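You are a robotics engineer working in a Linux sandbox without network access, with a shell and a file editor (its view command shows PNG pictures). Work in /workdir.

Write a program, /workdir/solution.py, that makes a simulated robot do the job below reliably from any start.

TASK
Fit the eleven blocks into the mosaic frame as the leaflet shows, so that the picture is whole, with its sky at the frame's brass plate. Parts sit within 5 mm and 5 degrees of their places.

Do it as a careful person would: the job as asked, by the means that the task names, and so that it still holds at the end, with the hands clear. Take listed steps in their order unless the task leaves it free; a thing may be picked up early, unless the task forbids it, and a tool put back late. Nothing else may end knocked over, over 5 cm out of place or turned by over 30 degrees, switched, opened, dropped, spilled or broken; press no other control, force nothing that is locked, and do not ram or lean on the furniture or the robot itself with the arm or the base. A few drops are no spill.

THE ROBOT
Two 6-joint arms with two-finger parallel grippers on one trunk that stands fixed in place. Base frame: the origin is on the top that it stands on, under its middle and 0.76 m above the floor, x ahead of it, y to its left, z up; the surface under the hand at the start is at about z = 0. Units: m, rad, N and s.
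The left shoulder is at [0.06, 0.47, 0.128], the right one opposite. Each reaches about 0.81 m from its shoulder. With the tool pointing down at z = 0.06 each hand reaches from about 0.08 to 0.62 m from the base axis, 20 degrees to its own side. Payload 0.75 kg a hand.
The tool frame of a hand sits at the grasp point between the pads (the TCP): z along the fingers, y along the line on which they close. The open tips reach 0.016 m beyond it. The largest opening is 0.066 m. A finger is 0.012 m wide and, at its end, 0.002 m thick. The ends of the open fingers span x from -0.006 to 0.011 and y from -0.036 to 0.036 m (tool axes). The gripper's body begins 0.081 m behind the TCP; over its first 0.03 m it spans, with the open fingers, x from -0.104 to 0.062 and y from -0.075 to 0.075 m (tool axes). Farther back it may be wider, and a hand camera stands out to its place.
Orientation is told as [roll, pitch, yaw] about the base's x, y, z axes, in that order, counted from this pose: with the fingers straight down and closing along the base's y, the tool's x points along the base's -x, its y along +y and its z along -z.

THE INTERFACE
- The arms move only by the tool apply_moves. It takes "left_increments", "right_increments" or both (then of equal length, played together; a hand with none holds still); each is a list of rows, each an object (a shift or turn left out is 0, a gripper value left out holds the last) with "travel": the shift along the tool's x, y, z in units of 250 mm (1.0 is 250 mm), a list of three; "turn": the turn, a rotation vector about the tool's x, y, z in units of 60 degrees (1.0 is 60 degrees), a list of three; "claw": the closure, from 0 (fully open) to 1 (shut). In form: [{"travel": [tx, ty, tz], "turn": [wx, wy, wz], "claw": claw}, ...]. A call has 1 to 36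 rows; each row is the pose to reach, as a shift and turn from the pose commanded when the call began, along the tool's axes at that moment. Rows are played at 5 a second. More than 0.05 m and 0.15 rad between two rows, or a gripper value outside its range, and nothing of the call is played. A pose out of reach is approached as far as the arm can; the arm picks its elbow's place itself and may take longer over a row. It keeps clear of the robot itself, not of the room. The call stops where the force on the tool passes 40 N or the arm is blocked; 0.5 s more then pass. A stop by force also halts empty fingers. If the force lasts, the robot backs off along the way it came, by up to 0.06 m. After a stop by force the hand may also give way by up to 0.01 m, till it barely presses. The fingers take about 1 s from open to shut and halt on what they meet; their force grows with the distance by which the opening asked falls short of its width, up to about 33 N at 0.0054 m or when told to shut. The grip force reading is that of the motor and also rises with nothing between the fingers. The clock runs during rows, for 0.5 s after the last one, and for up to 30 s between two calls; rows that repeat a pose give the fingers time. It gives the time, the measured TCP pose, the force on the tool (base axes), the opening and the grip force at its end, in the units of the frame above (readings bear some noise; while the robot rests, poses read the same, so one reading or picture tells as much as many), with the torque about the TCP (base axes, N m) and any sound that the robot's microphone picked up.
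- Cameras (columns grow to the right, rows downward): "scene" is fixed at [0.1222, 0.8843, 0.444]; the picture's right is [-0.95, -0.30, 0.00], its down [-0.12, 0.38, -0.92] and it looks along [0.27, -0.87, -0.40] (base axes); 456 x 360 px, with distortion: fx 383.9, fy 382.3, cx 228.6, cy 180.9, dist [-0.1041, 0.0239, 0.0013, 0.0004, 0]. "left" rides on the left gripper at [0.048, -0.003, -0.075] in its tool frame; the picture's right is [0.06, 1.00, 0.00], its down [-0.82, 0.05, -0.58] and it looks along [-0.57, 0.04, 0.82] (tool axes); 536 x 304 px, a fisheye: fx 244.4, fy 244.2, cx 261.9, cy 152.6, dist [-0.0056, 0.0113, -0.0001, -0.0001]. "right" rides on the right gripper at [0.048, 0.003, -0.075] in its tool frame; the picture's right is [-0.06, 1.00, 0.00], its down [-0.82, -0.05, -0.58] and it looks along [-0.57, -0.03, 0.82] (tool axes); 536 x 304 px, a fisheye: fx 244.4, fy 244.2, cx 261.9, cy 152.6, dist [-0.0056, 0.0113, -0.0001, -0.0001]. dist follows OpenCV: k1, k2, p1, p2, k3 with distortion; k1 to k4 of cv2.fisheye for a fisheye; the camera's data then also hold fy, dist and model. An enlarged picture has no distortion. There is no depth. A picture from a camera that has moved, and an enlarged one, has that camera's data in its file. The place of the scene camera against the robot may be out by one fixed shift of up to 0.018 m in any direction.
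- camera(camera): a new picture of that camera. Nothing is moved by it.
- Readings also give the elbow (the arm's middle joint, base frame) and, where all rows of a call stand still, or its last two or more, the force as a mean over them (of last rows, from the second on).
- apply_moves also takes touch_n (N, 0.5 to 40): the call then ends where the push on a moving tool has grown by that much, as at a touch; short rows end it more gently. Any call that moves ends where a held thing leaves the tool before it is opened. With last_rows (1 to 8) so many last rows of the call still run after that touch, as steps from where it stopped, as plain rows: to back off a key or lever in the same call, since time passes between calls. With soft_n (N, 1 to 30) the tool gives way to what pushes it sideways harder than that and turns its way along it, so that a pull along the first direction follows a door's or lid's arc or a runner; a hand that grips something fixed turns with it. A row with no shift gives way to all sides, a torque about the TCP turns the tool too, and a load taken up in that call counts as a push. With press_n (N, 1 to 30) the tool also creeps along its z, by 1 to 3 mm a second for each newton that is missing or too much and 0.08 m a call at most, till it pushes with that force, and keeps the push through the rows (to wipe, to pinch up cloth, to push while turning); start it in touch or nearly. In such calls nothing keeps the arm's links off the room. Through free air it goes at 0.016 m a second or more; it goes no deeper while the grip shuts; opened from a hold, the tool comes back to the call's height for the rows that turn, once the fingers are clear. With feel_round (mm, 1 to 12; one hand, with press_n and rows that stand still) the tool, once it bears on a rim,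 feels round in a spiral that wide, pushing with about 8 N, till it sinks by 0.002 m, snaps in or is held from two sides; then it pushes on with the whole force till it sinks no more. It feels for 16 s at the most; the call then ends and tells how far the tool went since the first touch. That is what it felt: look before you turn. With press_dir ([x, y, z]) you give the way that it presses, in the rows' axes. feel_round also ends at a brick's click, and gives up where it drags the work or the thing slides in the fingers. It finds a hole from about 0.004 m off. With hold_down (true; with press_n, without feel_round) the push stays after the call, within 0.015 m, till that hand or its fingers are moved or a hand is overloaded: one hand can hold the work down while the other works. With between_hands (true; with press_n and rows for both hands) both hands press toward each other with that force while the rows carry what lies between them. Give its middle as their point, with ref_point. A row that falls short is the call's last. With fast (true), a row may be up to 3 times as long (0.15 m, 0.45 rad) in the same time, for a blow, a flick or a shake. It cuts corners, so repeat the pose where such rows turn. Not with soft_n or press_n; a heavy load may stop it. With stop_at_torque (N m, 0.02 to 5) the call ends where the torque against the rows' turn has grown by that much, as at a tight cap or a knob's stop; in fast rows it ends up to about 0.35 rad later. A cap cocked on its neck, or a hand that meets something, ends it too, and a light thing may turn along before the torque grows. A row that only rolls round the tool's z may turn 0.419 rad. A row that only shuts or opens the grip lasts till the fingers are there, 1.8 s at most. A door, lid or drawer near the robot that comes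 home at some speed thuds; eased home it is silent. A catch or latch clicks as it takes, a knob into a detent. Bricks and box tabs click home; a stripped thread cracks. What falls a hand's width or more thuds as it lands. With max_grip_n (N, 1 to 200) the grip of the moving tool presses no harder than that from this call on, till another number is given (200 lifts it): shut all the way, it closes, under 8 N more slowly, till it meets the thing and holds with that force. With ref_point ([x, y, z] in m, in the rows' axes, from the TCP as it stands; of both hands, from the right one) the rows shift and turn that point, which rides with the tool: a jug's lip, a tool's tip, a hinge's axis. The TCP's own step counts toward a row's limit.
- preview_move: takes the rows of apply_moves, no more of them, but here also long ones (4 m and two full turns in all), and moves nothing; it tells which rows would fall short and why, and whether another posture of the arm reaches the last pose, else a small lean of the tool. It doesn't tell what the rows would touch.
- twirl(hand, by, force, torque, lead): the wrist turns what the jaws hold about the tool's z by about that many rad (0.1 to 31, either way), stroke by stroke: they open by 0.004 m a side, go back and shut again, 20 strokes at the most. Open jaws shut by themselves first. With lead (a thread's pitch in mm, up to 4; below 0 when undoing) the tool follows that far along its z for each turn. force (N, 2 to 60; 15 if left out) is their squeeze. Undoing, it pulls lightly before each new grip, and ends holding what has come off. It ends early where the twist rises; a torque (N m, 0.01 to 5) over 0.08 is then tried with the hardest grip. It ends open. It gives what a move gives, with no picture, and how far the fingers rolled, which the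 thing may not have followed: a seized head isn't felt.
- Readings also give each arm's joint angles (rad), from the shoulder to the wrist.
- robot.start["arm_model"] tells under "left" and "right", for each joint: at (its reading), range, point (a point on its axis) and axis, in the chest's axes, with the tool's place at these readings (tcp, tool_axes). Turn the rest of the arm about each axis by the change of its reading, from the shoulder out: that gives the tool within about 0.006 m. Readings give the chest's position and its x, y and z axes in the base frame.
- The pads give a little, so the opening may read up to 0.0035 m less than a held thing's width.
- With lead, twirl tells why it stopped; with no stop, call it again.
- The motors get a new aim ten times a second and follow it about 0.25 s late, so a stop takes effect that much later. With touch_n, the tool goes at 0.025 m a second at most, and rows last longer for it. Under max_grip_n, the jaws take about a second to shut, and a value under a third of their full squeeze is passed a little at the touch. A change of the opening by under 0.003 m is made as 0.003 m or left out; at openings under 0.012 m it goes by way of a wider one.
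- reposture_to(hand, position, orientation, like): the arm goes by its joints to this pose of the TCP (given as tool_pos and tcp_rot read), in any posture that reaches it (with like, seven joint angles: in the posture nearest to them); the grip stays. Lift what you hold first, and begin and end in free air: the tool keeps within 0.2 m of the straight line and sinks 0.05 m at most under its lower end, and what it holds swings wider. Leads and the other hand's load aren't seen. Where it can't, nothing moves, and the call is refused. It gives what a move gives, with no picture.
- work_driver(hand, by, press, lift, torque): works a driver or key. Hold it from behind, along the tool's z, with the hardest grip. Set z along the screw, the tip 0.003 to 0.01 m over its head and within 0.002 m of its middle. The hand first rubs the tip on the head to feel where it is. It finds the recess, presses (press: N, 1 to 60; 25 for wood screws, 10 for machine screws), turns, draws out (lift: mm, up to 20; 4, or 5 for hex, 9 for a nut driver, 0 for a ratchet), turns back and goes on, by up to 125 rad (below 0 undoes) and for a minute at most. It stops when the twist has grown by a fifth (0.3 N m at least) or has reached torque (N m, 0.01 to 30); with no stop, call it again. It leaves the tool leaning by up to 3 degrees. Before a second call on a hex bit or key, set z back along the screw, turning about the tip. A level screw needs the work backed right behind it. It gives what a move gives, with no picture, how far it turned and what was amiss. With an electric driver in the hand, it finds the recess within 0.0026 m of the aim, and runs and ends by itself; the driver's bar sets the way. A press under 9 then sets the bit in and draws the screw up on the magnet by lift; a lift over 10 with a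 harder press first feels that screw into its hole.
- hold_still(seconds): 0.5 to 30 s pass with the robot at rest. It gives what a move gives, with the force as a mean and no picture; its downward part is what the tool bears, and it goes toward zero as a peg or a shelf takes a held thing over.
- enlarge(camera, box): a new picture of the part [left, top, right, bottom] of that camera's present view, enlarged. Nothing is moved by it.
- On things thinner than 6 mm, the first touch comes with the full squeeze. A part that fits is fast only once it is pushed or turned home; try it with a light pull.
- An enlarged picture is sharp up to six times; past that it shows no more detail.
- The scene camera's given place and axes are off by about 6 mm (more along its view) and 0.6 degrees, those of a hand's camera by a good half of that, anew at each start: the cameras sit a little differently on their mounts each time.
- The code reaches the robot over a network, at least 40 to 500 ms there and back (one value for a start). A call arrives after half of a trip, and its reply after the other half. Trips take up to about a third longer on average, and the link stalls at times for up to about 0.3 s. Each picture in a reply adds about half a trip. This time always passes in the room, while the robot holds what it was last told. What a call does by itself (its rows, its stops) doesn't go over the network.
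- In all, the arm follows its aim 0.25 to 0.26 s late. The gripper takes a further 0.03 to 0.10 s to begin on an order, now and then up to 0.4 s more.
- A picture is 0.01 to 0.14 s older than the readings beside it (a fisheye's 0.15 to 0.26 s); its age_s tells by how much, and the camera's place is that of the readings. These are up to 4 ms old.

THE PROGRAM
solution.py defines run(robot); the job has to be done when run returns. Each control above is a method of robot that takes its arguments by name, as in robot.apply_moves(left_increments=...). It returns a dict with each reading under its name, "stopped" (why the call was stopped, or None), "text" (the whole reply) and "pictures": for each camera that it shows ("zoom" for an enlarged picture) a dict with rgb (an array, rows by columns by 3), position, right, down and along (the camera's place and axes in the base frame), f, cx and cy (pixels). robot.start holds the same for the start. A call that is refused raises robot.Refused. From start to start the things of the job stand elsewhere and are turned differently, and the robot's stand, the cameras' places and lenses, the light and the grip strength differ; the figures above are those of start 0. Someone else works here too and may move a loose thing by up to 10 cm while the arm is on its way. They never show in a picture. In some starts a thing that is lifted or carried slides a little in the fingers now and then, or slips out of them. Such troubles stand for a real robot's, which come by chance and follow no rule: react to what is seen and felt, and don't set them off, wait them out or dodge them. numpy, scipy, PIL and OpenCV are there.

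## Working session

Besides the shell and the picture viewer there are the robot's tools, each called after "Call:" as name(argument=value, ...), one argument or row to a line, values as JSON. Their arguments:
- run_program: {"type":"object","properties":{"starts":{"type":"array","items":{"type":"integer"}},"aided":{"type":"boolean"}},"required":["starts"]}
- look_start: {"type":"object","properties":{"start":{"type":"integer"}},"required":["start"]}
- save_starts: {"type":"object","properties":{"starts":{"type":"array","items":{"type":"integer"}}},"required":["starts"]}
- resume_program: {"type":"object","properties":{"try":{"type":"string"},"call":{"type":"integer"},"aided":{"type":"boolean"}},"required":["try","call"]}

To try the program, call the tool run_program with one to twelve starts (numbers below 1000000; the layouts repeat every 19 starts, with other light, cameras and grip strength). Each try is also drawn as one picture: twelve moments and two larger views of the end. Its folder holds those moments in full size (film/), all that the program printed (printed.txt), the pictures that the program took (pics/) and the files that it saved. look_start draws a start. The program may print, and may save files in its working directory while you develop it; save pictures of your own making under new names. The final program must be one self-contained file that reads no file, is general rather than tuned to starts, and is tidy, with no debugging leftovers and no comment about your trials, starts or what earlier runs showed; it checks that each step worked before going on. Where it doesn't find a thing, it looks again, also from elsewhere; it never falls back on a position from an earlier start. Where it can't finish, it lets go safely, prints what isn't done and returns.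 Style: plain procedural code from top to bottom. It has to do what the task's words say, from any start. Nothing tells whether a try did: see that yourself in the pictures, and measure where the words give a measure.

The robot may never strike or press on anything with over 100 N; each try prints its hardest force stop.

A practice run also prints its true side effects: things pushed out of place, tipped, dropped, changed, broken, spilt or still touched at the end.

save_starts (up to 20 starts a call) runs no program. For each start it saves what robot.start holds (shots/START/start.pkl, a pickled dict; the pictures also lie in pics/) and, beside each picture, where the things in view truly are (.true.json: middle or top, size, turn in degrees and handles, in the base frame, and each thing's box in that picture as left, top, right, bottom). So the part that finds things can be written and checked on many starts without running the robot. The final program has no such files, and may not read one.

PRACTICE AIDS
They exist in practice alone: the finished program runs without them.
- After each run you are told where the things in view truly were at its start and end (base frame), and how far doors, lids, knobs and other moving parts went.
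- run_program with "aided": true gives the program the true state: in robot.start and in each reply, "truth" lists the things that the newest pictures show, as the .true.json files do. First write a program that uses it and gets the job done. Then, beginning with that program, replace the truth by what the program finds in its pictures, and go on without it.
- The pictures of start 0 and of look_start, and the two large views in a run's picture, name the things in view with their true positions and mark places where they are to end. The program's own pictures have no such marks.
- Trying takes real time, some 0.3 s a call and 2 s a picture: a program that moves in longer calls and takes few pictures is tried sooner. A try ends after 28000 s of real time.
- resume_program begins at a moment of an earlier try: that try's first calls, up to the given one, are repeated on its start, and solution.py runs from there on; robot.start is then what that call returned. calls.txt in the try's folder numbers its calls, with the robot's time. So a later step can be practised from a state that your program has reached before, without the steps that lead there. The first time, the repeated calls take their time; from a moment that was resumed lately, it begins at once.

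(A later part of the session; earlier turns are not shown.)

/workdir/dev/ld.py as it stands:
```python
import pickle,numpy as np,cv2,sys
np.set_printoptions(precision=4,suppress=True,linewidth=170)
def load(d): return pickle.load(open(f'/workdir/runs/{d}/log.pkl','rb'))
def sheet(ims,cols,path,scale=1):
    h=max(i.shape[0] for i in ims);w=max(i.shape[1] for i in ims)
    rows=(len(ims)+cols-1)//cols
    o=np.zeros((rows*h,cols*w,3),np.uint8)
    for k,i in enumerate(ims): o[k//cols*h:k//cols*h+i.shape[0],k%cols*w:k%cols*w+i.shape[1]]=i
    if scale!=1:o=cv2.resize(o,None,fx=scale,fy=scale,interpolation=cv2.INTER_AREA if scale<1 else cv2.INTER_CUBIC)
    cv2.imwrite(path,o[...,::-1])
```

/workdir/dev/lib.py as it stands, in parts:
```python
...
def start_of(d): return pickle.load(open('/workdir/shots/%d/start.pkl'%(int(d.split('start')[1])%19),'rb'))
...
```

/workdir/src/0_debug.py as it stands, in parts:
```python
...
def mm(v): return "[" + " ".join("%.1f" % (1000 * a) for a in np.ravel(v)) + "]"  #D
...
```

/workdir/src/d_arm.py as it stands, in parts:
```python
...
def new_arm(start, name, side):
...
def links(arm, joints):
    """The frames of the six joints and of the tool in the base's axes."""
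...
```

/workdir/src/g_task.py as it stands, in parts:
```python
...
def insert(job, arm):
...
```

Call:
run_program(
  starts=[392,393,394,395,396,397,398,387,406,425,400,402],
  aided=true,
)

```text
start 392: the program ran to its end; ended at 790 s after 484 calls; force stops 0; side effects: none; picture: runs/047_start392/film.png
truly, at the start (base frame, m): square mosaic block middle [0.264, -0.528, 0.015], turned -141.0 degrees; short mosaic block middle [0.39, -0.515, 0.014], turned 92.0 degrees; middling mosaic block middle [0.436, -0.358, 0.019], turned -61.0 degrees; corner mosaic block middle [0.29, -0.37, 0.019], turned -2.0 degrees; hook mosaic block middle [0.283, -0.278, 0.019], turned 159.0 degrees; tee mosaic block middle [0.425, 0.06, 0.019], turned -90.0 degrees; notched mosaic block middle [0.292, 0.173, 0.019], turned -88.0 degrees; thick mosaic block middle [0.408, -0.285, 0.019], turned 91.0 degrees; long mosaic block middle [0.269, 0.293, 0.019], turned -52.0 degrees; zigzag mosaic block middle [0.292, 0.085, 0.019], turned -92.0 degrees; boot mosaic block middle [0.408, 0.173, 0.019], turned 90.0 degrees; mosaic leaflet middle [0.555, 0.08, 0.143], turned -90.0 degrees; drying box door middle [0.501, -0.326, 0.127], turned to 0.0 degrees (shut 0.0, open 110.0); mosaic frame middle [0.35, -0.1, 0.021], turned -90.0 degrees; mosaic work board middle [0.35, -0.1, 0.008], turned -90.0 degrees; paint cup middle [0.42, 0.35, 0.03], turned -90.0 degrees
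truly, at the end (base frame, m): square mosaic block middle [0.408, -0.028, 0.031], turned -90.0 degrees; short mosaic block middle [0.408, -0.07, 0.031], turned -90.0 degrees; middling mosaic block middle [0.394, -0.097, 0.031], turned -90.0 degrees; corner mosaic block middle [0.408, -0.139, 0.031], turned -90.0 degrees; hook mosaic block middle [0.394, -0.17, 0.031], turned -90.0 degrees; tee mosaic block middle [0.339, -0.028, 0.031], turned -90.0 degrees; notched mosaic block middle [0.338, -0.056, 0.031], turned -90.0 degrees; thick mosaic block middle [0.339, -0.139, 0.031], turned -90.0 degrees; long mosaic block middle [0.283, -0.056, 0.031], turned -90.0 degrees; zigzag mosaic block middle [0.31, -0.111, 0.031], turned -90.0 degrees; boot mosaic block middle [0.31, -0.167, 0.031], turned -90.0 degrees; drying box door middle [0.501, -0.326, 0.127], turned to 0.0 degrees (shut 0.0, open 110.0); paint cup middle [0.42, 0.35, 0.03], turned -90.0 degrees; glue bowl middle [0.42, 0.465, 0.021], turned -90.0 degrees; drying box knob middle [0.494, -0.504, 0.08], turned to -35.0 degrees (shut -35.0, open 35.0); bead jar lid middle [0.57, 0.36, 0.087], turned -90.0 degrees
truly, parts that move: drying box door turns from 0 (shut) to 110 (open) degrees: 0 at the start, 0 to 0 on the way, 0 at the end; drying box knob turns from -35 (shut) to 35 (open) degrees: -35 at the start, -35 to -35 on the way, -35 at the end
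The picture is whole.
484 END kBcPZmhLNST worst 2.3 mm 1.3 deg

start 393: the program ran to its end; ended at 849 s after 568 calls; force stops 0; side effects: none; picture: runs/047_start393/film.png
truly, at the start (base frame, m): square mosaic block middle [0.28, -0.377, 0.019], turned -123.0 degrees; short mosaic block middle [0.397, -0.41, 0.017], turned 5.0 degrees; middling mosaic block middle [0.438, -0.276, 0.019], turned 4.0 degrees; corner mosaic block middle [0.135, -0.291, 0.01], turned 151.0 degrees; hook mosaic block middle [0.311, -0.205, 0.019], turned -158.0 degrees; tee mosaic block middle [0.396, 0.185, 0.019], turned -82.0 degrees; notched mosaic block middle [0.292, 0.273, 0.019], turned -88.0 degrees; thick mosaic block middle [0.408, -0.185, 0.019], turned 91.0 degrees; long mosaic block middle [0.327, 0.364, 0.019], turned -151.0 degrees; zigzag mosaic block middle [0.292, 0.185, 0.019], turned -92.0 degrees; boot mosaic block middle [0.408, 0.273, 0.019], turned 90.0 degrees; drying box door middle [0.501, -0.226, 0.127], turned to 0.0 degrees (shut 0.0, open 110.0); mosaic frame middle [0.35, 0.0, 0.021], turned -90.0 degrees; mosaic leaflet middle [0.555, 0.18, 0.143], turned -90.0 degrees; mosaic work board middle [0.35, 0.0, 0.008], turned -90.0 degrees; paint cup middle [0.42, 0.45, 0.03], turned -90.0 degrees
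truly, at the end (base frame, m): square mosaic block middle [0.411, 0.077, 0.031], turned -90.0 degrees; short mosaic block middle [0.411, 0.036, 0.031], turned -90.0 degrees; middling mosaic block middle [0.397, 0.006, 0.031], turned -90.0 degrees; corner mosaic block middle [0.411, -0.036, 0.031], turned -89.0 degrees; hook mosaic block middle [0.397, -0.064, 0.031], turned -90.0 degrees; tee mosaic block middle [0.341, 0.076, 0.031], turned -90.0 degrees; notched mosaic block middle [0.341, 0.049, 0.031], turned -90.0 degrees; thick mosaic block middle [0.341, -0.035, 0.031], turned -91.0 degrees; long mosaic block middle [0.285, 0.049, 0.031], turned -91.0 degrees; zigzag mosaic block middle [0.312, -0.007, 0.031], turned -91.0 degrees; boot mosaic block middle [0.312, -0.062, 0.031], turned -90.0 degrees; paint cup middle [0.42, 0.45, 0.03], turned -90.0 degrees; drying box plug middle [0.42, -0.598, 0.16], turned 180.0 degrees; drying box knob middle [0.494, -0.404, 0.08], turned to -35.0 degrees (shut -35.0, open 35.0); drying box door middle [0.501, -0.226, 0.127], turned to 0.0 degrees (shut 0.0, open 110.0); glue bowl middle [0.42, 0.565, 0.021], turned -90.0 degrees
truly, parts that move: drying box door turns from 0 (shut) to 110 (open) degrees: 0 at the start, 0 to 0 on the way, 0 at the end; drying box knob turns from -35 (shut) to 35 (open) degrees: -35 at the start, -35 to -35 on the way, -35 at the end
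65 SETBACK the right arm was stopped: stopped in row 3 (right hand): the held thing left the tool; the commanded pose is now the measured one
The picture is whole.
568 END kBcPZmhLNTS worst 2.1 mm 0.7 deg

start 394: the program ran to its end; ended at 884 s after 570 calls; force stops 0; side effects: none; picture: runs/047_start394/film.png
truly, at the start (base frame, m): square mosaic block middle [0.22, -0.425, 0.017], turned 45.0 degrees; short mosaic block middle [0.319, -0.427, 0.019], turned 46.0 degrees; middling mosaic block middle [0.472, -0.379, 0.019], turned -161.0 degrees; corner mosaic block middle [0.273, -0.33, 0.019], turned 33.0 degrees; hook mosaic block middle [0.292, -0.235, 0.019], turned -89.0 degrees; tee mosaic block middle [0.395, 0.129, 0.019], turned 61.0 degrees; notched mosaic block middle [0.305, 0.25, 0.019], turned -171.0 degrees; thick mosaic block middle [0.436, -0.238, 0.019], turned 103.0 degrees; long mosaic block middle [0.314, 0.345, 0.019], turned 166.0 degrees; zigzag mosaic block middle [0.283, 0.136, 0.019], turned -2.0 degrees; boot mosaic block middle [0.408, 0.223, 0.019], turned 90.0 degrees; drying box door middle [0.501, -0.276, 0.127], turned to -0.0 degrees (shut 0.0, open 110.0); mosaic frame middle [0.35, -0.05, 0.021], turned -90.0 degrees; mosaic leaflet middle [0.555, 0.13, 0.143], turned -90.0 degrees; mosaic work board middle [0.35, -0.05, 0.008], turned -90.0 degrees; drying box knob middle [0.494, -0.454, 0.08], turned to -35.0 degrees (shut -35.0, open 35.0)
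truly, at the end (base frame, m): square mosaic block middle [0.409, 0.022, 0.031], turned -90.0 degrees; short mosaic block middle [0.409, -0.019, 0.031], turned -90.0 degrees; middling mosaic block middle [0.394, -0.049, 0.031], turned -91.0 degrees; corner mosaic block middle [0.408, -0.091, 0.031], turned -91.0 degrees; hook mosaic block middle [0.394, -0.119, 0.031], turned -90.0 degrees; tee mosaic block middle [0.339, 0.022, 0.031], turned -90.0 degrees; notched mosaic block middle [0.339, -0.006, 0.031], turned -90.0 degrees; thick mosaic block middle [0.339, -0.089, 0.031], turned -91.0 degrees; long mosaic block middle [0.282, -0.006, 0.031], turned -91.0 degrees; zigzag mosaic block middle [0.309, -0.061, 0.031], turned -91.0 degrees; boot mosaic block middle [0.31, -0.117, 0.031], turned -90.0 degrees; paint cup middle [0.42, 0.4, 0.03], turned -90.0 degrees; drying box knob middle [0.494, -0.454, 0.08], turned to -35.0 degrees (shut -35.0, open 35.0); drying box door middle [0.501, -0.276, 0.127], turned to -0.0 degrees (shut 0.0, open 110.0); glue bowl middle [0.42, 0.515, 0.021], turned -90.0 degrees; drying box plug middle [0.42, -0.648, 0.16], turned 180.0 degrees
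truly, parts that move: drying box door turns from 0 (shut) to 110 (open) degrees: -0 at the start, -0 to -0 on the way, -0 at the end; drying box knob turns from -35 (shut) to 35 (open) degrees: -35 at the start, -35 to -35 on the way, -35 at the end
53 SETBACK the right arm was stopped: stopped in row 4 (right hand): the held thing left the tool; the commanded pose is now the measured one
64 SETBACK the middling block lies differently than was thought
195 SETBACK the corner block lies differently than was thought
The picture is whole.
570 END kBcPZmhLNTS worst 2.3 mm 1.0 deg

start 395: the program ran to its end; ended at 1059 s after 637 calls; force stops 0; side effects: none; picture: runs/047_start395/film.png
truly, at the start (base frame, m): square mosaic block middle [0.242, -0.541, 0.01], turned 180.0 degrees; short mosaic block middle [0.467, -0.431, 0.019], turned -88.0 degrees; middling mosaic block middle [0.408, -0.37, 0.019], turned 92.0 degrees; corner mosaic block middle [0.246, -0.396, 0.019], turned -112.0 degrees; hook mosaic block middle [0.292, -0.285, 0.019], turned -89.0 degrees; tee mosaic block middle [0.408, 0.085, 0.019], turned 89.0 degrees; notched mosaic block middle [0.292, 0.173, 0.019], turned -88.0 degrees; thick mosaic block middle [0.408, -0.285, 0.019], turned 91.0 degrees; long mosaic block middle [0.296, 0.272, 0.019], turned 81.0 degrees; zigzag mosaic block middle [0.271, 0.07, 0.019], turned 118.0 degrees; boot mosaic block middle [0.408, 0.173, 0.019], turned 90.0 degrees; drying box door middle [0.501, -0.326, 0.127], turned to -0.0 degrees (shut 0.0, open 110.0); mosaic frame middle [0.35, -0.1, 0.021], turned -90.0 degrees; mosaic work board middle [0.35, -0.1, 0.008], turned -90.0 degrees; mosaic leaflet middle [0.555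, 0.08, 0.143], turned -90.0 degrees; paint cup middle [0.42, 0.35, 0.03], turned -90.0 degrees
truly, at the end (base frame, m): square mosaic block middle [0.41, -0.026, 0.031], turned -90.0 degrees; short mosaic block middle [0.41, -0.068, 0.031], turned -90.0 degrees; middling mosaic block middle [0.396, -0.095, 0.031], turned -90.0 degrees; corner mosaic block middle [0.41, -0.14, 0.031], turned -90.0 degrees; hook mosaic block middle [0.396, -0.168, 0.031], turned -90.0 degrees; tee mosaic block middle [0.34, -0.026, 0.031], turned -90.0 degrees; notched mosaic block middle [0.34, -0.053, 0.031], turned -90.0 degrees; thick mosaic block middle [0.34, -0.136, 0.031], turned -90.0 degrees; long mosaic block middle [0.284, -0.054, 0.031], turned -90.0 degrees; zigzag mosaic block middle [0.312, -0.109, 0.031], turned -89.0 degrees; boot mosaic block middle [0.312, -0.164, 0.031], turned -89.0 degrees; drying box door middle [0.501, -0.326, 0.127], turned to -0.0 degrees (shut 0.0, open 110.0); paint cup middle [0.42, 0.35, 0.03], turned -90.0 degrees; glue bowl middle [0.42, 0.465, 0.021], turned -90.0 degrees; drying box knob middle [0.494, -0.504, 0.08], turned to -35.0 degrees (shut -35.0, open 35.0); bead jar lid middle [0.57, 0.36, 0.087], turned -90.0 degrees
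truly, parts that move: drying box door turns from 0 (shut) to 110 (open) degrees: -0 at the start, -0 to -0 on the way, -0 at the end; drying box knob turns from -35 (shut) to 35 (open) degrees: -35 at the start, -35 to -35 on the way, -35 at the end
376 SETBACK the left arm was stopped: stopped in row 7 (left hand): the held thing left the tool; the commanded pose is now the measured one
475 SETBACK the left arm was stopped: stopped in row 4 (left hand): the held thing left the tool; the commanded pose is now the measured one
554 SETBACK the fingers did not get down beside the boot block
The picture is whole.
637 END kBcPZmhLNTS worst 3.2 mm 1.3 deg

start 396: the program ran to its end; ended at 763 s after 558 calls; force stops 0; side effects: none; picture: runs/047_start396/film.png
truly, at the start (base frame, m): square mosaic block middle [0.25, -0.468, 0.01], turned -71.0 degrees; short mosaic block middle [0.353, -0.387, 0.019], turned 100.0 degrees; middling mosaic block middle [0.408, -0.27, 0.019], turned 92.0 degrees; corner mosaic block middle [0.17, -0.332, 0.01], turned -56.0 degrees; hook mosaic block middle [0.278, -0.207, 0.019], turned -64.0 degrees; tee mosaic block middle [0.408, 0.185, 0.019], turned 89.0 degrees; notched mosaic block middle [0.292, 0.273, 0.019], turned -88.0 degrees; thick mosaic block middle [0.408, -0.185, 0.019], turned 91.0 degrees; long mosaic block middle [0.266, 0.383, 0.019], turned 40.0 degrees; zigzag mosaic block middle [0.302, 0.166, 0.019], turned -84.0 degrees; boot mosaic block middle [0.427, 0.319, 0.019], turned 178.0 degrees; drying box door middle [0.501, -0.226, 0.127], turned to 0.0 degrees (shut 0.0, open 110.0); mosaic frame middle [0.35, 0.0, 0.021], turned -90.0 degrees; mosaic work board middle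 [0.35, 0.0, 0.008], turned -90.0 degrees; mosaic leaflet middle [0.555, 0.18, 0.143], turned -90.0 degrees; drying box knob middle [0.494, -0.404, 0.08], turned to -35.0 degrees (shut -35.0, open 35.0)
truly, at the end (base frame, m): square mosaic block middle [0.411, 0.077, 0.031], turned -90.0 degrees; short mosaic block middle [0.411, 0.035, 0.031], turned -90.0 degrees; middling mosaic block middle [0.397, 0.007, 0.031], turned -90.0 degrees; corner mosaic block middle [0.412, -0.036, 0.031], turned -90.0 degrees; hook mosaic block middle [0.398, -0.065, 0.031], turned -90.0 degrees; tee mosaic block middle [0.342, 0.076, 0.031], turned -90.0 degrees; notched mosaic block middle [0.342, 0.049, 0.031], turned -90.0 degrees; thick mosaic block middle [0.343, -0.035, 0.031], turned -90.0 degrees; long mosaic block middle [0.286, 0.047, 0.031], turned -89.0 degrees; zigzag mosaic block middle [0.314, -0.008, 0.031], turned -89.0 degrees; boot mosaic block middle [0.314, -0.064, 0.031], turned -89.0 degrees; paint cup middle [0.42, 0.45, 0.03], turned -90.0 degrees; drying box plug middle [0.42, -0.598, 0.16], turned 180.0 degrees; drying box knob middle [0.494, -0.404, 0.08], turned to -35.0 degrees (shut -35.0, open 35.0); drying box door middle [0.501, -0.226, 0.127], turned to 0.0 degrees (shut 0.0, open 110.0); glue bowl middle [0.42, 0.565, 0.021], turned -90.0 degrees
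truly, parts that move: drying box door turns from 0 (shut) to 110 (open) degrees: 0 at the start, 0 to 0 on the way, 0 at the end; drying box knob turns from -35 (shut) to 35 (open) degrees: -35 at the start, -35 to -35 on the way, -35 at the end
426 SETBACK the left arm was stopped: stopped in row 7 (left hand): the held thing left the tool; the commanded pose is now the measured one
547 SETBACK out of the left arm's reach
The picture is whole.
558 END kBcPZmhLNTS worst 1.7 mm 0.7 deg

start 397: the program ran to its end; ended at 830 s after 503 calls; force stops 0; side effects: none; picture: runs/047_start397/film.png
truly, at the start (base frame, m): square mosaic block middle [0.264, -0.494, 0.019], turned 157.0 degrees; short mosaic block middle [0.431, -0.397, 0.019], turned -55.0 degrees; middling mosaic block middle [0.372, -0.373, 0.019], turned 179.0 degrees; corner mosaic block middle [0.215, -0.382, 0.017], turned -140.0 degrees; hook mosaic block middle [0.292, -0.285, 0.019], turned -89.0 degrees; tee mosaic block middle [0.408, 0.085, 0.019], turned 89.0 degrees; notched mosaic block middle [0.28, 0.163, 0.019], turned 101.0 degrees; thick mosaic block middle [0.408, -0.285, 0.019], turned 91.0 degrees; long mosaic block middle [0.281, 0.276, 0.019], turned 84.0 degrees; zigzag mosaic block middle [0.292, 0.085, 0.019], turned -92.0 degrees; boot mosaic block middle [0.408, 0.173, 0.019], turned 90.0 degrees; mosaic frame middle [0.35, -0.1, 0.021], turned -90.0 degrees; mosaic work board middle [0.35, -0.1, 0.008], turned -90.0 degrees; mosaic leaflet middle [0.555, 0.08, 0.143], turned -90.0 degrees; drying box door middle [0.501, -0.326, 0.127], turned to 0.0 degrees (shut 0.0, open 110.0); paint cup middle [0.42, 0.35, 0.03], turned -90.0 degrees
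truly, at the end (base frame, m): square mosaic block middle [0.409, -0.027, 0.031], turned -90.0 degrees; short mosaic block middle [0.409, -0.068, 0.031], turned -90.0 degrees; middling mosaic block middle [0.395, -0.096, 0.031], turned -90.0 degrees; corner mosaic block middle [0.409, -0.138, 0.031], turned -89.0 degrees; hook mosaic block middle [0.395, -0.168, 0.031], turned -90.0 degrees; tee mosaic block middle [0.34, -0.027, 0.031], turned -90.0 degrees; notched mosaic block middle [0.34, -0.054, 0.031], turned -90.0 degrees; thick mosaic block middle [0.34, -0.137, 0.031], turned -90.0 degrees; long mosaic block middle [0.284, -0.055, 0.031], turned -90.0 degrees; zigzag mosaic block middle [0.312, -0.11, 0.031], turned -90.0 degrees; boot mosaic block middle [0.311, -0.166, 0.031], turned -89.0 degrees; drying box door middle [0.501, -0.326, 0.127], turned to 0.0 degrees (shut 0.0, open 110.0); paint cup middle [0.42, 0.35, 0.03], turned -90.0 degrees; glue bowl middle [0.42, 0.465, 0.021], turned -90.0 degrees; drying box knob middle [0.494, -0.504, 0.08], turned to -35.0 degrees (shut -35.0, open 35.0); drying box plug middle [0.42, -0.698, 0.16], turned 180.0 degrees
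truly, parts that move: drying box door turns from 0 (shut) to 110 (open) degrees: 0 at the start, 0 to 0 on the way, 0 at the end; drying box knob turns from -35 (shut) to 35 (open) degrees: -35 at the start, -35 to -35 on the way, -35 at the end
The picture is whole.
503 END kBcPZmhLNTS worst 3.3 mm 0.8 deg

start 398: the program ran to its end; ended at 882 s after 516 calls; force stops 0; side effects: none; picture: runs/047_start398/film.png
truly, at the start (base frame, m): square mosaic block middle [0.274, -0.57, 0.01], turned 35.0 degrees; short mosaic block middle [0.42, -0.487, 0.019], turned -115.0 degrees; middling mosaic block middle [0.408, -0.37, 0.019], turned 92.0 degrees; corner mosaic block middle [0.213, -0.447, 0.015], turned -83.0 degrees; hook mosaic block middle [0.292, -0.285, 0.019], turned -89.0 degrees; tee mosaic block middle [0.408, 0.085, 0.019], turned 89.0 degrees; notched mosaic block middle [0.292, 0.173, 0.019], turned -88.0 degrees; thick mosaic block middle [0.408, -0.285, 0.019], turned 91.0 degrees; long mosaic block middle [0.343, 0.256, 0.019], turned -174.0 degrees; zigzag mosaic block middle [0.292, 0.085, 0.019], turned -92.0 degrees; boot mosaic block middle [0.408, 0.173, 0.019], turned 90.0 degrees; mosaic leaflet middle [0.555, 0.08, 0.143], turned -90.0 degrees; drying box door middle [0.501, -0.326, 0.127], turned to 0.0 degrees (shut 0.0, open 110.0); mosaic frame middle [0.35, -0.1, 0.021], turned -90.0 degrees; mosaic work board middle [0.35, -0.1, 0.008], turned -90.0 degrees; paint cup middle [0.42, 0.35, 0.03], turned -90.0 degrees
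truly, at the end (base frame, m): square mosaic block middle [0.409, -0.027, 0.031], turned -90.0 degrees; short mosaic block middle [0.409, -0.069, 0.031], turned -90.0 degrees; middling mosaic block middle [0.395, -0.098, 0.031], turned -90.0 degrees; corner mosaic block middle [0.408, -0.141, 0.031], turned -90.0 degrees; hook mosaic block middle [0.394, -0.169, 0.031], turned -90.0 degrees; tee mosaic block middle [0.339, -0.028, 0.031], turned -90.0 degrees; notched mosaic block middle [0.339, -0.055, 0.031], turned -90.0 degrees; thick mosaic block middle [0.339, -0.139, 0.031], turned -90.0 degrees; long mosaic block middle [0.283, -0.056, 0.031], turned -91.0 degrees; zigzag mosaic block middle [0.311, -0.111, 0.031], turned -91.0 degrees; boot mosaic block middle [0.311, -0.167, 0.031], turned -91.0 degrees; drying box door middle [0.501, -0.326, 0.127], turned to 0.0 degrees (shut 0.0, open 110.0); paint cup middle [0.42, 0.35, 0.03], turned -90.0 degrees; glue bowl middle [0.42, 0.465, 0.021], turned -90.0 degrees; drying box knob middle [0.494, -0.504, 0.08], turned to -35.0 degrees (shut -35.0, open 35.0); bead jar lid middle [0.57, 0.36, 0.087], turned -90.0 degrees
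truly, parts that move: drying box door turns from 0 (shut) to 110 (open) degrees: 0 at the start, 0 to 0 on the way, 0 at the end; drying box knob turns from -35 (shut) to 35 (open) degrees: -35 at the start, -35 to -35 on the way, -35 at the end
355 SETBACK the left arm was stopped: stopped in row 7 (left hand): the held thing left the tool; the commanded pose is now the measured one
The picture is whole.
516 END kBcPZmhLNTS worst 1.9 mm 0.6 deg

start 387: the program ran to its end; ended at 807 s after 549 calls; force stops 0; side effects: none; picture: runs/047_start387/film.png
truly, at the start (base frame, m): square mosaic block middle [0.266, -0.366, 0.019], turned -178.0 degrees; short mosaic block middle [0.398, -0.416, 0.015], turned 60.0 degrees; middling mosaic block middle [0.467, -0.276, 0.019], turned 178.0 degrees; corner mosaic block middle [0.247, -0.271, 0.019], turned -157.0 degrees; hook mosaic block middle [0.292, -0.185, 0.019], turned -89.0 degrees; tee mosaic block middle [0.425, 0.177, 0.019], turned -170.0 degrees; notched mosaic block middle [0.292, 0.273, 0.019], turned -88.0 degrees; thick mosaic block middle [0.408, -0.185, 0.019], turned 91.0 degrees; long mosaic block middle [0.324, 0.418, 0.017], turned 83.0 degrees; zigzag mosaic block middle [0.292, 0.185, 0.019], turned -92.0 degrees; boot mosaic block middle [0.417, 0.353, 0.019], turned 72.0 degrees; drying box door middle [0.501, -0.226, 0.127], turned to 0.0 degrees (shut 0.0, open 110.0); mosaic frame middle [0.35, 0.0, 0.021], turned -90.0 degrees; mosaic work board middle [0.35, 0.0, 0.008], turned -90.0 degrees; mosaic leaflet middle [0.555, 0.18, 0.143], turned -90.0 degrees; paint cup middle [0.42, 0.45, 0.03], turned -90.0 degrees
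truly, at the end (base frame, m): square mosaic block middle [0.409, 0.073, 0.031], turned -90.0 degrees; short mosaic block middle [0.409, 0.032, 0.031], turned -90.0 degrees; middling mosaic block middle [0.395, 0.003, 0.031], turned -90.0 degrees; corner mosaic block middle [0.409, -0.039, 0.031], turned -89.0 degrees; hook mosaic block middle [0.395, -0.068, 0.031], turned -90.0 degrees; tee mosaic block middle [0.34, 0.072, 0.031], turned -90.0 degrees; notched mosaic block middle [0.339, 0.045, 0.031], turned -90.0 degrees; thick mosaic block middle [0.339, -0.038, 0.031], turned -90.0 degrees; long mosaic block middle [0.284, 0.045, 0.031], turned -90.0 degrees; zigzag mosaic block middle [0.311, -0.011, 0.031], turned -90.0 degrees; boot mosaic block middle [0.311, -0.067, 0.031], turned -90.0 degrees; paint cup middle [0.42, 0.45, 0.03], turned -90.0 degrees; drying box plug middle [0.42, -0.598, 0.16], turned 180.0 degrees; drying box knob middle [0.494, -0.404, 0.08], turned to -35.0 degrees (shut -35.0, open 35.0); drying box door middle [0.501, -0.226, 0.127], turned to -0.0 degrees (shut 0.0, open 110.0); glue bowl middle [0.42, 0.565, 0.021], turned -90.0 degrees
truly, parts that move: drying box door turns from 0 (shut) to 110 (open) degrees: 0 at the start, 0 to 0 on the way, -0 at the end; drying box knob turns from -35 (shut) to 35 (open) degrees: -35 at the start, -35 to -35 on the way, -35 at the end
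488 SETBACK the boot block lies differently than was thought
The picture is whole.
549 END kBcPZmhLNTS worst 2.0 mm 0.5 deg

start 406: the program ran to its end; ended at 875 s after 611 calls; force stops 0; side effects: none; picture: runs/047_start406/film.png
truly, at the start (base frame, m): square mosaic block middle [0.266, -0.366, 0.019], turned -178.0 degrees; short mosaic block middle [0.398, -0.416, 0.015], turned 60.0 degrees; middling mosaic block middle [0.467, -0.276, 0.019], turned 178.0 degrees; corner mosaic block middle [0.247, -0.271, 0.019], turned -157.0 degrees; hook mosaic block middle [0.292, -0.185, 0.019], turned -89.0 degrees; tee mosaic block middle [0.425, 0.177, 0.019], turned -170.0 degrees; notched mosaic block middle [0.292, 0.273, 0.019], turned -88.0 degrees; thick mosaic block middle [0.408, -0.185, 0.019], turned 91.0 degrees; long mosaic block middle [0.324, 0.418, 0.017], turned 83.0 degrees; zigzag mosaic block middle [0.292, 0.185, 0.019], turned -92.0 degrees; boot mosaic block middle [0.417, 0.353, 0.019], turned 72.0 degrees; drying box door middle [0.501, -0.226, 0.127], turned to 0.0 degrees (shut 0.0, open 110.0); mosaic frame middle [0.35, 0.0, 0.021], turned -90.0 degrees; mosaic leaflet middle [0.555, 0.18, 0.143], turned -90.0 degrees; mosaic work board middle [0.35, 0.0, 0.008], turned -90.0 degrees; drying box knob middle [0.494, -0.404, 0.08], turned to -35.0 degrees (shut -35.0, open 35.0)
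truly, at the end (base frame, m): square mosaic block middle [0.408, 0.072, 0.031], turned -90.0 degrees; short mosaic block middle [0.408, 0.031, 0.031], turned -90.0 degrees; middling mosaic block middle [0.394, 0.001, 0.031], turned -91.0 degrees; corner mosaic block middle [0.408, -0.042, 0.031], turned -90.0 degrees; hook mosaic block middle [0.394, -0.069, 0.031], turned -90.0 degrees; tee mosaic block middle [0.339, 0.072, 0.031], turned -90.0 degrees; notched mosaic block middle [0.338, 0.044, 0.031], turned -91.0 degrees; thick mosaic block middle [0.338, -0.04, 0.031], turned -91.0 degrees; long mosaic block middle [0.283, 0.044, 0.031], turned -91.0 degrees; zigzag mosaic block middle [0.309, -0.012, 0.031], turned -91.0 degrees; boot mosaic block middle [0.309, -0.069, 0.031], turned -91.0 degrees; paint cup middle [0.42, 0.45, 0.03], turned -90.0 degrees; drying box knob middle [0.494, -0.404, 0.08], turned to -35.0 degrees (shut -35.0, open 35.0); drying box plug middle [0.42, -0.598, 0.16], turned 180.0 degrees; drying box door middle [0.501, -0.226, 0.127], turned to -0.0 degrees (shut 0.0, open 110.0); glue bowl middle [0.42, 0.565, 0.021], turned -90.0 degrees
truly, parts that move: drying box door turns from 0 (shut) to 110 (open) degrees: 0 at the start, 0 to 0 on the way, -0 at the end; drying box knob turns from -35 (shut) to 35 (open) degrees: -35 at the start, -35 to -35 on the way, -35 at the end
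264 SETBACK the left arm was stopped: stopped in row 5 (left hand): the held thing left the tool; the commanded pose is now the measured one
The picture is whole.
611 END kBcPZmhNLTS worst 2.4 mm 0.5 deg

start 425: the program ran to its end; ended at 817 s after 584 calls; force stops 0; side effects: none; picture: runs/047_start425/film.png
truly, at the start (base frame, m): square mosaic block middle [0.266, -0.366, 0.019], turned -178.0 degrees; short mosaic block middle [0.398, -0.416, 0.015], turned 60.0 degrees; middling mosaic block middle [0.467, -0.276, 0.019], turned 178.0 degrees; corner mosaic block middle [0.247, -0.271, 0.019], turned -157.0 degrees; hook mosaic block middle [0.292, -0.185, 0.019], turned -89.0 degrees; tee mosaic block middle [0.425, 0.177, 0.019], turned -170.0 degrees; notched mosaic block middle [0.292, 0.273, 0.019], turned -88.0 degrees; thick mosaic block middle [0.408, -0.185, 0.019], turned 91.0 degrees; long mosaic block middle [0.324, 0.418, 0.017], turned 83.0 degrees; zigzag mosaic block middle [0.292, 0.185, 0.019], turned -92.0 degrees; boot mosaic block middle [0.417, 0.353, 0.019], turned 72.0 degrees; drying box door middle [0.501, -0.226, 0.127], turned to 0.0 degrees (shut 0.0, open 110.0); mosaic frame middle [0.35, 0.0, 0.021], turned -90.0 degrees; mosaic work board middle [0.35, 0.0, 0.008], turned -90.0 degrees; mosaic leaflet middle [0.555, 0.18, 0.143], turned -90.0 degrees; drying box knob middle [0.494, -0.404, 0.08], turned to -35.0 degrees (shut -35.0, open 35.0)
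truly, at the end (base frame, m): square mosaic block middle [0.411, 0.075, 0.031], turned -90.0 degrees; short mosaic block middle [0.411, 0.033, 0.031], turned -89.0 degrees; middling mosaic block middle [0.397, 0.005, 0.031], turned -90.0 degrees; corner mosaic block middle [0.411, -0.037, 0.031], turned -89.0 degrees; hook mosaic block middle [0.397, -0.066, 0.031], turned -90.0 degrees; tee mosaic block middle [0.341, 0.075, 0.031], turned -90.0 degrees; notched mosaic block middle [0.341, 0.046, 0.031], turned -90.0 degrees; thick mosaic block middle [0.342, -0.039, 0.031], turned -89.0 degrees; long mosaic block middle [0.284, 0.047, 0.031], turned -90.0 degrees; zigzag mosaic block middle [0.313, -0.009, 0.031], turned -90.0 degrees; boot mosaic block middle [0.312, -0.067, 0.031], turned -90.0 degrees; paint cup middle [0.42, 0.45, 0.03], turned -90.0 degrees; drying box plug middle [0.42, -0.598, 0.16], turned 180.0 degrees; drying box knob middle [0.494, -0.404, 0.08], turned to -35.0 degrees (shut -35.0, open 35.0); drying box door middle [0.501, -0.226, 0.127], turned to 0.0 degrees (shut 0.0, open 110.0); glue bowl middle [0.42, 0.565, 0.021], turned -90.0 degrees
truly, parts that move: drying box door turns from 0 (shut) to 110 (open) degrees: 0 at the start, 0 to 0 on the way, 0 at the end; drying box knob turns from -35 (shut) to 35 (open) degrees: -35 at the start, -35 to -35 on the way, -35 at the end
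80 SETBACK the right arm was stopped: stopped in row 5 (right hand): the held thing left the tool; the commanded pose is now the measured one
447 SETBACK the zigzag block caught on the rim
517 SETBACK the boot block lies differently than was thought
The picture is whole.
584 END BkPcZmhLNTS worst 2.0 mm 1.4 deg

start 400: the program ran to its end; ended at 486 s after 270 calls; force stops 0; side effects: none; picture: runs/047_start400/film.png
truly, at the start (base frame, m): square mosaic block middle [0.279, -0.428, 0.015], turned 165.0 degrees; short mosaic block middle [0.365, -0.362, 0.019], turned -102.0 degrees; middling mosaic block middle [0.479, -0.317, 0.015], turned 0.0 degrees; corner mosaic block middle [0.267, -0.269, 0.019], turned -126.0 degrees; hook mosaic block middle [0.292, -0.185, 0.019], turned -89.0 degrees; tee mosaic block middle [0.419, 0.17, 0.019], turned 95.0 degrees; notched mosaic block middle [0.275, 0.28, 0.019], turned -67.0 degrees; thick mosaic block middle [0.431, -0.208, 0.019], turned 72.0 degrees; long mosaic block middle [0.269, 0.395, 0.019], turned 45.0 degrees; zigzag mosaic block middle [0.275, 0.176, 0.019], turned -65.0 degrees; boot mosaic block middle [0.408, 0.273, 0.019], turned 90.0 degrees; drying box door middle [0.501, -0.226, 0.127], turned to -0.0 degrees (shut 0.0, open 110.0); mosaic frame middle [0.35, 0.0, 0.021], turned -90.0 degrees; mosaic leaflet middle [0.555, 0.18, 0.143], turned -90.0 degrees; mosaic work board middle [0.35, 0.0, 0.008], turned -90.0 degrees; drying box knob middle [0.494, -0.404, 0.08], turned to -35.0 degrees (shut -35.0, open 35.0)
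truly, at the end (base frame, m): square mosaic block middle [0.409, 0.073, 0.031], turned -90.0 degrees; short mosaic block middle [0.409, 0.031, 0.031], turned -90.0 degrees; middling mosaic block middle [0.169, -0.362, 0.01], turned -144.0 degrees; corner mosaic block middle [0.268, -0.268, 0.019], turned -126.0 degrees; hook mosaic block middle [0.293, -0.184, 0.019], turned -89.0 degrees; tee mosaic block middle [0.42, 0.171, 0.019], turned 95.0 degrees; notched mosaic block middle [0.276, 0.281, 0.019], turned -67.0 degrees; thick mosaic block middle [0.432, -0.207, 0.019], turned 72.0 degrees; long mosaic block middle [0.27, 0.396, 0.019], turned 45.0 degrees; zigzag mosaic block middle [0.276, 0.177, 0.019], turned -65.0 degrees; boot mosaic block middle [0.409, 0.274, 0.019], turned 90.0 degrees; paint cup middle [0.42, 0.45, 0.03], turned -90.0 degrees; drying box plug middle [0.42, -0.598, 0.16], turned 180.0 degrees; drying box knob middle [0.494, -0.404, 0.08], turned to -35.0 degrees (shut -35.0, open 35.0); drying box door middle [0.501, -0.226, 0.127], turned to 0.0 degrees (shut 0.0, open 110.0); glue bowl middle [0.42, 0.565, 0.021], turned -90.0 degrees
truly, parts that move: drying box door turns from 0 (shut) to 110 (open) degrees: -0 at the start, -0 to -0 on the way, 0 at the end; drying box knob turns from -35 (shut) to 35 (open) degrees: -35 at the start, -35 to -35 on the way, -35 at the end
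60 SETBACK no clear way for the right arm
174 SETBACK the right arm was stopped: out of reach
Not done: the picture was not seen whole. Blocks not in place: middling, corner, tee, hook, thick, notched, zigzag, long, boot. Last trouble: the right arm was stopped: out of reach.
270 END Sh worst 1.2 mm 0.3 deg

start 402: the program ran to its end; ended at 900 s after 581 calls; force stops 0; side effects: none; picture: runs/047_start402/film.png
truly, at the start (base frame, m): square mosaic block middle [0.248, -0.389, 0.019], turned -141.0 degrees; short mosaic block middle [0.401, -0.366, 0.019], turned 142.0 degrees; middling mosaic block middle [0.408, -0.27, 0.019], turned 92.0 degrees; corner mosaic block middle [0.213, -0.285, 0.015], turned 176.0 degrees; hook mosaic block middle [0.272, -0.192, 0.019], turned 31.0 degrees; tee mosaic block middle [0.439, 0.179, 0.019], turned -1.0 degrees; notched mosaic block middle [0.292, 0.273, 0.019], turned -88.0 degrees; thick mosaic block middle [0.466, -0.178, 0.019], turned -178.0 degrees; long mosaic block middle [0.299, 0.402, 0.019], turned -30.0 degrees; zigzag mosaic block middle [0.292, 0.185, 0.019], turned -92.0 degrees; boot mosaic block middle [0.408, 0.273, 0.019], turned 90.0 degrees; mosaic leaflet middle [0.555, 0.18, 0.143], turned -90.0 degrees; drying box door middle [0.501, -0.226, 0.127], turned to -0.0 degrees (shut 0.0, open 110.0); mosaic frame middle [0.35, 0.0, 0.021], turned -90.0 degrees; mosaic work board middle [0.35, 0.0, 0.008], turned -90.0 degrees; paint cup middle [0.42, 0.45, 0.03], turned -90.0 degrees
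truly, at the end (base frame, m): square mosaic block middle [0.409, 0.075, 0.031], turned -90.0 degrees; short mosaic block middle [0.409, 0.034, 0.031], turned -90.0 degrees; middling mosaic block middle [0.395, 0.005, 0.031], turned -90.0 degrees; corner mosaic block middle [0.409, -0.038, 0.031], turned -90.0 degrees; hook mosaic block middle [0.396, -0.066, 0.031], turned -90.0 degrees; tee mosaic block middle [0.34, 0.074, 0.031], turned -90.0 degrees; notched mosaic block middle [0.34, 0.047, 0.031], turned -90.0 degrees; thick mosaic block middle [0.34, -0.036, 0.031], turned -90.0 degrees; long mosaic block middle [0.284, 0.047, 0.031], turned -90.0 degrees; zigzag mosaic block middle [0.311, -0.009, 0.031], turned -90.0 degrees; boot mosaic block middle [0.31, -0.065, 0.031], turned -90.0 degrees; paint cup middle [0.42, 0.45, 0.03], turned -90.0 degrees; drying box knob middle [0.494, -0.404, 0.08], turned to -35.0 degrees (shut -35.0, open 35.0); drying box plug middle [0.42, -0.598, 0.16], turned 180.0 degrees; drying box door middle [0.501, -0.226, 0.127], turned to -0.0 degrees (shut 0.0, open 110.0); glue bowl middle [0.42, 0.565, 0.021], turned -90.0 degrees
truly, parts that move: drying box door turns from 0 (shut) to 110 (open) degrees: -0 at the start, -0 to -0 on the way, -0 at the end; drying box knob turns from -35 (shut) to 35 (open) degrees: -35 at the start, -35 to -35 on the way, -35 at the end
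50 SETBACK the thick block lies differently than was thought
363 SETBACK the thick block caught on the rim
The picture is whole.
581 END kBcPZmhLNTS worst 3.4 mm 0.7 deg
```

```bash
cd /workdir; cp -r src bak/047; awk '$1>=44 && !/inch/' runs/047_start400/say.txt | grep -v "frame \|NOW\|entry\|rise" | cut -c1-230 | awk '$1<100 || $1>160' | head -40; python - <<'E'
import sys;sys.path.insert(0,'dev')
from ld import load
n=0
for e in load('047_start400'):
    if e['tag']=='move' and 'reach' in e['text'] and n<2: n+=1;print(e['command'].round(3),e['joints'].round(3),e['text'][:500])
E
```

```text
44 105s found T 0.95 off [-1.2 -3.2 -0.4] yaw 0.1 tilt 0.0/0
47 112s found c 0.85 off [1.6 0.1 -2.6] yaw -0.3 tilt 0.0/0
47 112s plan m right cost 5.14 at [-5.0 14.0 -10.0] width 0.02 yaw 75 pitch 0 closing [-0.24  0.06 -0.97] open [28.0] draw 0 room [12.1 -2.4] stage [-180.0 -120.0 20.0 0.0 0.0 2094.4]
49 122s   sight m 0.62 moved [-0.1 0.1 -0.1 0.3 -2.7 -6.2] off [-0.2 -0.3 0.6] yaw 0.1 tilt 32.0/33
51 124s   sight m 0.7 moved [1.9 0.9 -0.9 -0.2 1.7 1.6] off [1.7 0.6 -0.3] yaw 0.2 tilt 32.1/33
58 132s   at grip [1.2 3.5 4.7 8.5 -17.8 12.0]
60 135s SETBACK no clear way for the right arm
71 153s   before [0.4] [0.9 1.4 0.7] yaw -7.5 tilt 44.7/45
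73 154s   opened [-2.1 0.4 2.7] yaw -4.5 tilt 44.7/33
75 156s   drawn [-9.1 -4.6 7.7] yaw -5.5 tilt 44.7/0
79 166s found m 0.93 off [-1.3 -1.3 -2.1] yaw -0.5 tilt 0.0/0
79 166s plan S right cost 2.4 at [0.0 0.0 -8.5] width 0.055 yaw 90 pitch 0 closing [-1.  0.  0.] open [66.0] draw 0 room [32.7 5.5] stage [-90.0 -360.0 29.0 0.0 0.0 1570.8]
82 174s   sight S 0.87 moved [-0.2 -1.4 -2.5 -6.1 -16.3 0.2] off [-0.3 -1.3 -1.3] yaw -0.3 tilt 9.0/9
84 176s   sight S 0.91 moved [0.3 -0.0 0.6 -13.5 4.6 0.0] off [-0.0 -1.5 -0.7] yaw -0.3 tilt 8.2/9
88 180s   at grip [1.5 -0.2 1.1 -6.7 17.9 7.9]
91 183s    load S 0.9 width 0.054 slid [1.0 -0.1 -1.0 -16.4 2.6 2.3] off [0.4 -1.1 -0.1] yaw 0.4 tilt 8.3/9
95 194s    load S 0.89 width 0.054 slid [0.0 -0.0 -0.1 -2.2 3.3 -1.9] off [-0.4 -1.3 -0.4] yaw 0.2 tilt 0.2/0
161 274s    load h 0.83 width 0.054 slid [-0.6 0.0 3.3 5.7 -6.5 -6.8] off [-1.4 -0.8 0.6] yaw -0.3 tilt 2.8/4
165 277s    load h 0.83 width 0.054 slid [-0.2 0.0 0.1 1.6 -0.1 -3.9] off [-1.1 -1.0 0.7] yaw -0.4 tilt 3.6/4
173 285s   sight h 0.8 moved [-1.5 -3.2 -0.3 19.3 -10.7 -9.2] off [-2.2 -2.0 -0.1] yaw -0.3 tilt 0.0/0
173 285s SEAT h [-1.0 0.8 -0.1 0.1 0.0 -4.4] [-0.1]
173 285s SEAT h [-1.0 0.8 -0.1 0.1 0.0 -4.4] [-0.1]
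173 285s plan m right cost 3.9 at [0.0 35.0 -6.5] width 0.027 yaw 90 pitch 28 closing [-1.  0.  0.] open [42.0] draw 0 room [8.5 7.5] stage [0.0 -300.0 29.0 0.0 0.0 3141.6]
174 291s SETBACK the right arm was stopped: out of reach
176 293s plan m right cost 3.97 at [0.0 28.0 -5.8] width 0.027 yaw 90 pitch 38 closing [-1.  0.  0.] open [42.0] draw 0 room [13.8 7.5] stage [0.0 -300.0 29.0 0.0 0.0 3141.6]
178 297s   sight m 0.91 moved [-0.8 -1.8 -2.1 -4.0 -5.1 -8.0] off [-0.8 -2.6 -1.8] yaw -0.8 tilt 0.0/0
179 298s SETBACK the right arm was stopped: out of reach
181 300s plan m right cost 4.54 at [0.0 35.0 -6.5] width 0.027 yaw -90 pitch -28 closing [ 1. -0.  0.] open [42.0] draw 0 room [2.7 7.5] stage [-60.0 -360.0 29.0 -0.0 -0.0 -2618.0]
185 313s   sight m 0.91 moved [-1.9 2.0 -0.3 -0.2 0.0 1.4] off [-2.7 -0.6 -2.1] yaw -0.7 tilt 0.0/0
186 314s SETBACK the right arm was stopped: out of reach
188 317s plan m right cost 4.72 at [0.0 35.0 -5.7] width 0.027 yaw -90 pitch -40 closing [ 1. -0.  0.] open [42.0] draw 0 room [12.5 7.5] stage [0.0 -300.0 29.0 0.0 0.0 3141.6]
190 320s   sight m 0.88 moved [-0.7 1.2 -0.9 -0.2 0.0 -0.5] off [-3.4 0.6 -2.9] yaw -0.7 tilt 0.0/0
191 322s SETBACK the right arm was stopped: out of reach
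193 324s plan m right cost 4.8 at [0.0 35.0 -5.8] width 0.027 yaw 90 pitch 38 closing [-1.  0.  0.] open [42.0] draw 0 room [13.3 7.5] stage [0.0 -300.0 29.0 0.0 0.0 3141.6]
198 341s   sight m 0.91 moved [2.6 -2.7 1.1 0.4 0.0 -1.7] off [-0.8 -2.1 -1.9] yaw -0.8 tilt 0.0/0
199 343s SETBACK the right arm was stopped: out of reach
201 345s plan m right cost 4.66 at [0.0 35.0 -6.5] width 0.027 yaw 90 pitch 28 closing [-1.  0.  0.] open [42.0] draw 0 room [6.4 7.5] stage [0.0 -300.0 29.0 0.0 0.0 3141.6]
203 348s   sight m 0.8 moved [0.5 -0.7 0.9 -0.1 0.0 5.7] off [-0.3 -2.8 -0.9] yaw -0.5 tilt 0.0/0
204 349s SETBACK the right arm was stopped: out of reach
206 352s plan m right cost 5.08 at [0.0 35.0 -6.5] width 0.027 yaw -90 pitch -28 closing [ 1. -0.  0.] open [42.0] draw 0 room [3.6 7.5] stage [-60.0 -360.0 29.0 -0.0 -0.0 -2618.0]
```

```bash
cd /workdir; sed -n '172,180p' runs/047_start400/calls.txt | cut -c1-420; python - <<'E'
import sys;sys.path.insert(0,'dev')
from lib import *
L=load('047_start400');arm=new_arm(start_of('047_start400'),'right',-1);c=0
print(start_of('047_start400')['arm_model']['right']['range'])
for i,e in enumerate(L):
    if e['tag']=='move' and e['t']>285 and np.abs(e['command']-e['joints']).max()>.035: print(round(e['t']),e['command'].round(3),e['joints'].round(3),mm(links(arm,e['command'])[-1][:3,3]),mm(links(arm,e['joints'])[-1][:3,3]),e['force'])
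E
```

```text
172 285.3 s apply_moves
173 285.4 s enlarge
174 290.9 s apply_moves
175 292.5 s apply_moves
176 293.3 s reposture_to
177 296.7 s apply_moves
178 296.8 s enlarge
179 298.0 s apply_moves
180 299.6 s apply_moves
[[-3.05433, 3.05433], [-1.81514, 1.22173], [0.0, 0.0], [0.03491, 3.10669], [-3.05433, 3.05433], [-1.8326, 2.19911], [-3.05433, 3.05433]]
285 [0.929 1.016 0.469 0.076 1.409 2.47 ] [0.93  1.069 0.458 0.075 1.426 2.469] [411.7 26.0 121.5] [409.8 24.2 92.6] [1.6, 1.8, -4.4]
291 [-0.078 -0.102  2.337  0.31   1.262  0.663] [-0.025 -0.094  2.329  0.328  1.24   0.722] [205.3 -423.1 67.4] [209.7 -412.8 66.7] [6.2, 0.2, -2.0]
298 [-0.118  0.101  2.399  0.436  1.177  0.487] [-0.162  0.068  2.342  0.394  1.271  0.51 ] [190.5 -407.1 30.5] [199.8 -418.5 48.3] [1.0, -0.3, 4.1]
314 [ 0.02  -0.067  2.443  0.372  1.102 -2.461] [-0.054 -0.12   2.362  0.316  1.243 -2.449] [189.1 -402.5 36.8] [199.8 -418.8 64.3] [1.0, -0.5, 4.8]
322 [-0.13   0.113  2.393  0.446  1.207 -2.671] [-0.194  0.074  2.33   0.393  1.306 -2.654] [188.7 -405.6 33.3] [199.8 -422.2 52.6] [0.4, -0.5, 3.9]
343 [-0.14   0.115  2.383  0.423  1.185  0.476] [-0.172  0.074  2.347  0.388  1.257  0.499] [194.4 -412.3 30.5] [199.5 -421.2 45.3] [1.2, -0.8, 3.3]
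349 [-0.017 -0.035  2.424  0.359  1.102  0.645] [-0.067 -0.093  2.365  0.314  1.217  0.669] [195.2 -409.8 34.6] [202.2 -421.5 58.1] [0.8, -1.2, 3.5]
366 [ 0.019 -0.067  2.443  0.372  1.102 -2.461] [-0.051 -0.117  2.359  0.313  1.248 -2.456] [189.1 -402.8 36.9] [199.8 -418.8 64.7] [0.5, -0.6, 3.6]
373 [-0.129  0.111  2.394  0.446  1.208 -2.67 ] [-0.185  0.073  2.332  0.398  1.3   -2.655] [188.4 -405.4 33.6] [199.9 -420.3 52.1] [1.0, -0.3, 2.6]
394 [-0.141  0.115  2.383  0.422  1.186  0.475] [-0.177  0.078  2.344  0.385  1.257  0.495] [194.5 -412.6 30.5] [200.3 -422.7 45.0] [0.6, -0.9, 3.6]
401 [-0.017 -0.036  2.426  0.359  1.101  0.645] [-0.068 -0.085  2.365  0.312  1.212  0.663] [194.9 -409.8 34.6] [202.7 -422.2 56.8] [0.6, -0.7, 4.1]
417 [ 0.02  -0.068  2.442  0.373  1.103 -2.459] [-0.041 -0.116  2.365  0.322  1.237 -2.445] [189.2 -402.5 37.1] [199.3 -416.0 63.1] [0.6, -1.4, 3.3]
425 [-0.129  0.112  2.393  0.446  1.208 -2.67 ] [-0.189  0.067  2.328  0.391  1.316 -2.648] [188.6 -405.5 33.6] [199.0 -421.7 54.8] [0.7, -0.8, 2.9]
446 [-0.142  0.115  2.383  0.421  1.186  0.475] [-0.172  0.082  2.348  0.388  1.252  0.497] [194.5 -412.8 30.6] [199.2 -421.3 43.6] [0.8, -1.6, 3.2]
453 [-0.016 -0.035  2.425  0.359  1.101  0.645] [-0.067 -0.085  2.372  0.319  1.204  0.661] [195.0 -409.6 34.5] [201.9 -421.0 55.4] [0.8, -0.8, 3.7]
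469 [ 0.02  -0.067  2.443  0.373  1.101 -2.461] [-0.055 -0.119  2.359  0.314  1.251 -2.453] [189.2 -402.5 36.8] [199.5 -418.9 65.3] [0.9, -1.0, 4.4]
477 [-0.128  0.111  2.394  0.447  1.207 -2.669] [-0.19   0.076  2.33   0.393  1.304 -2.657] [188.5 -405.1 33.5] [199.8 -421.7 52.1] [1.0, -0.4, 3.7]
```

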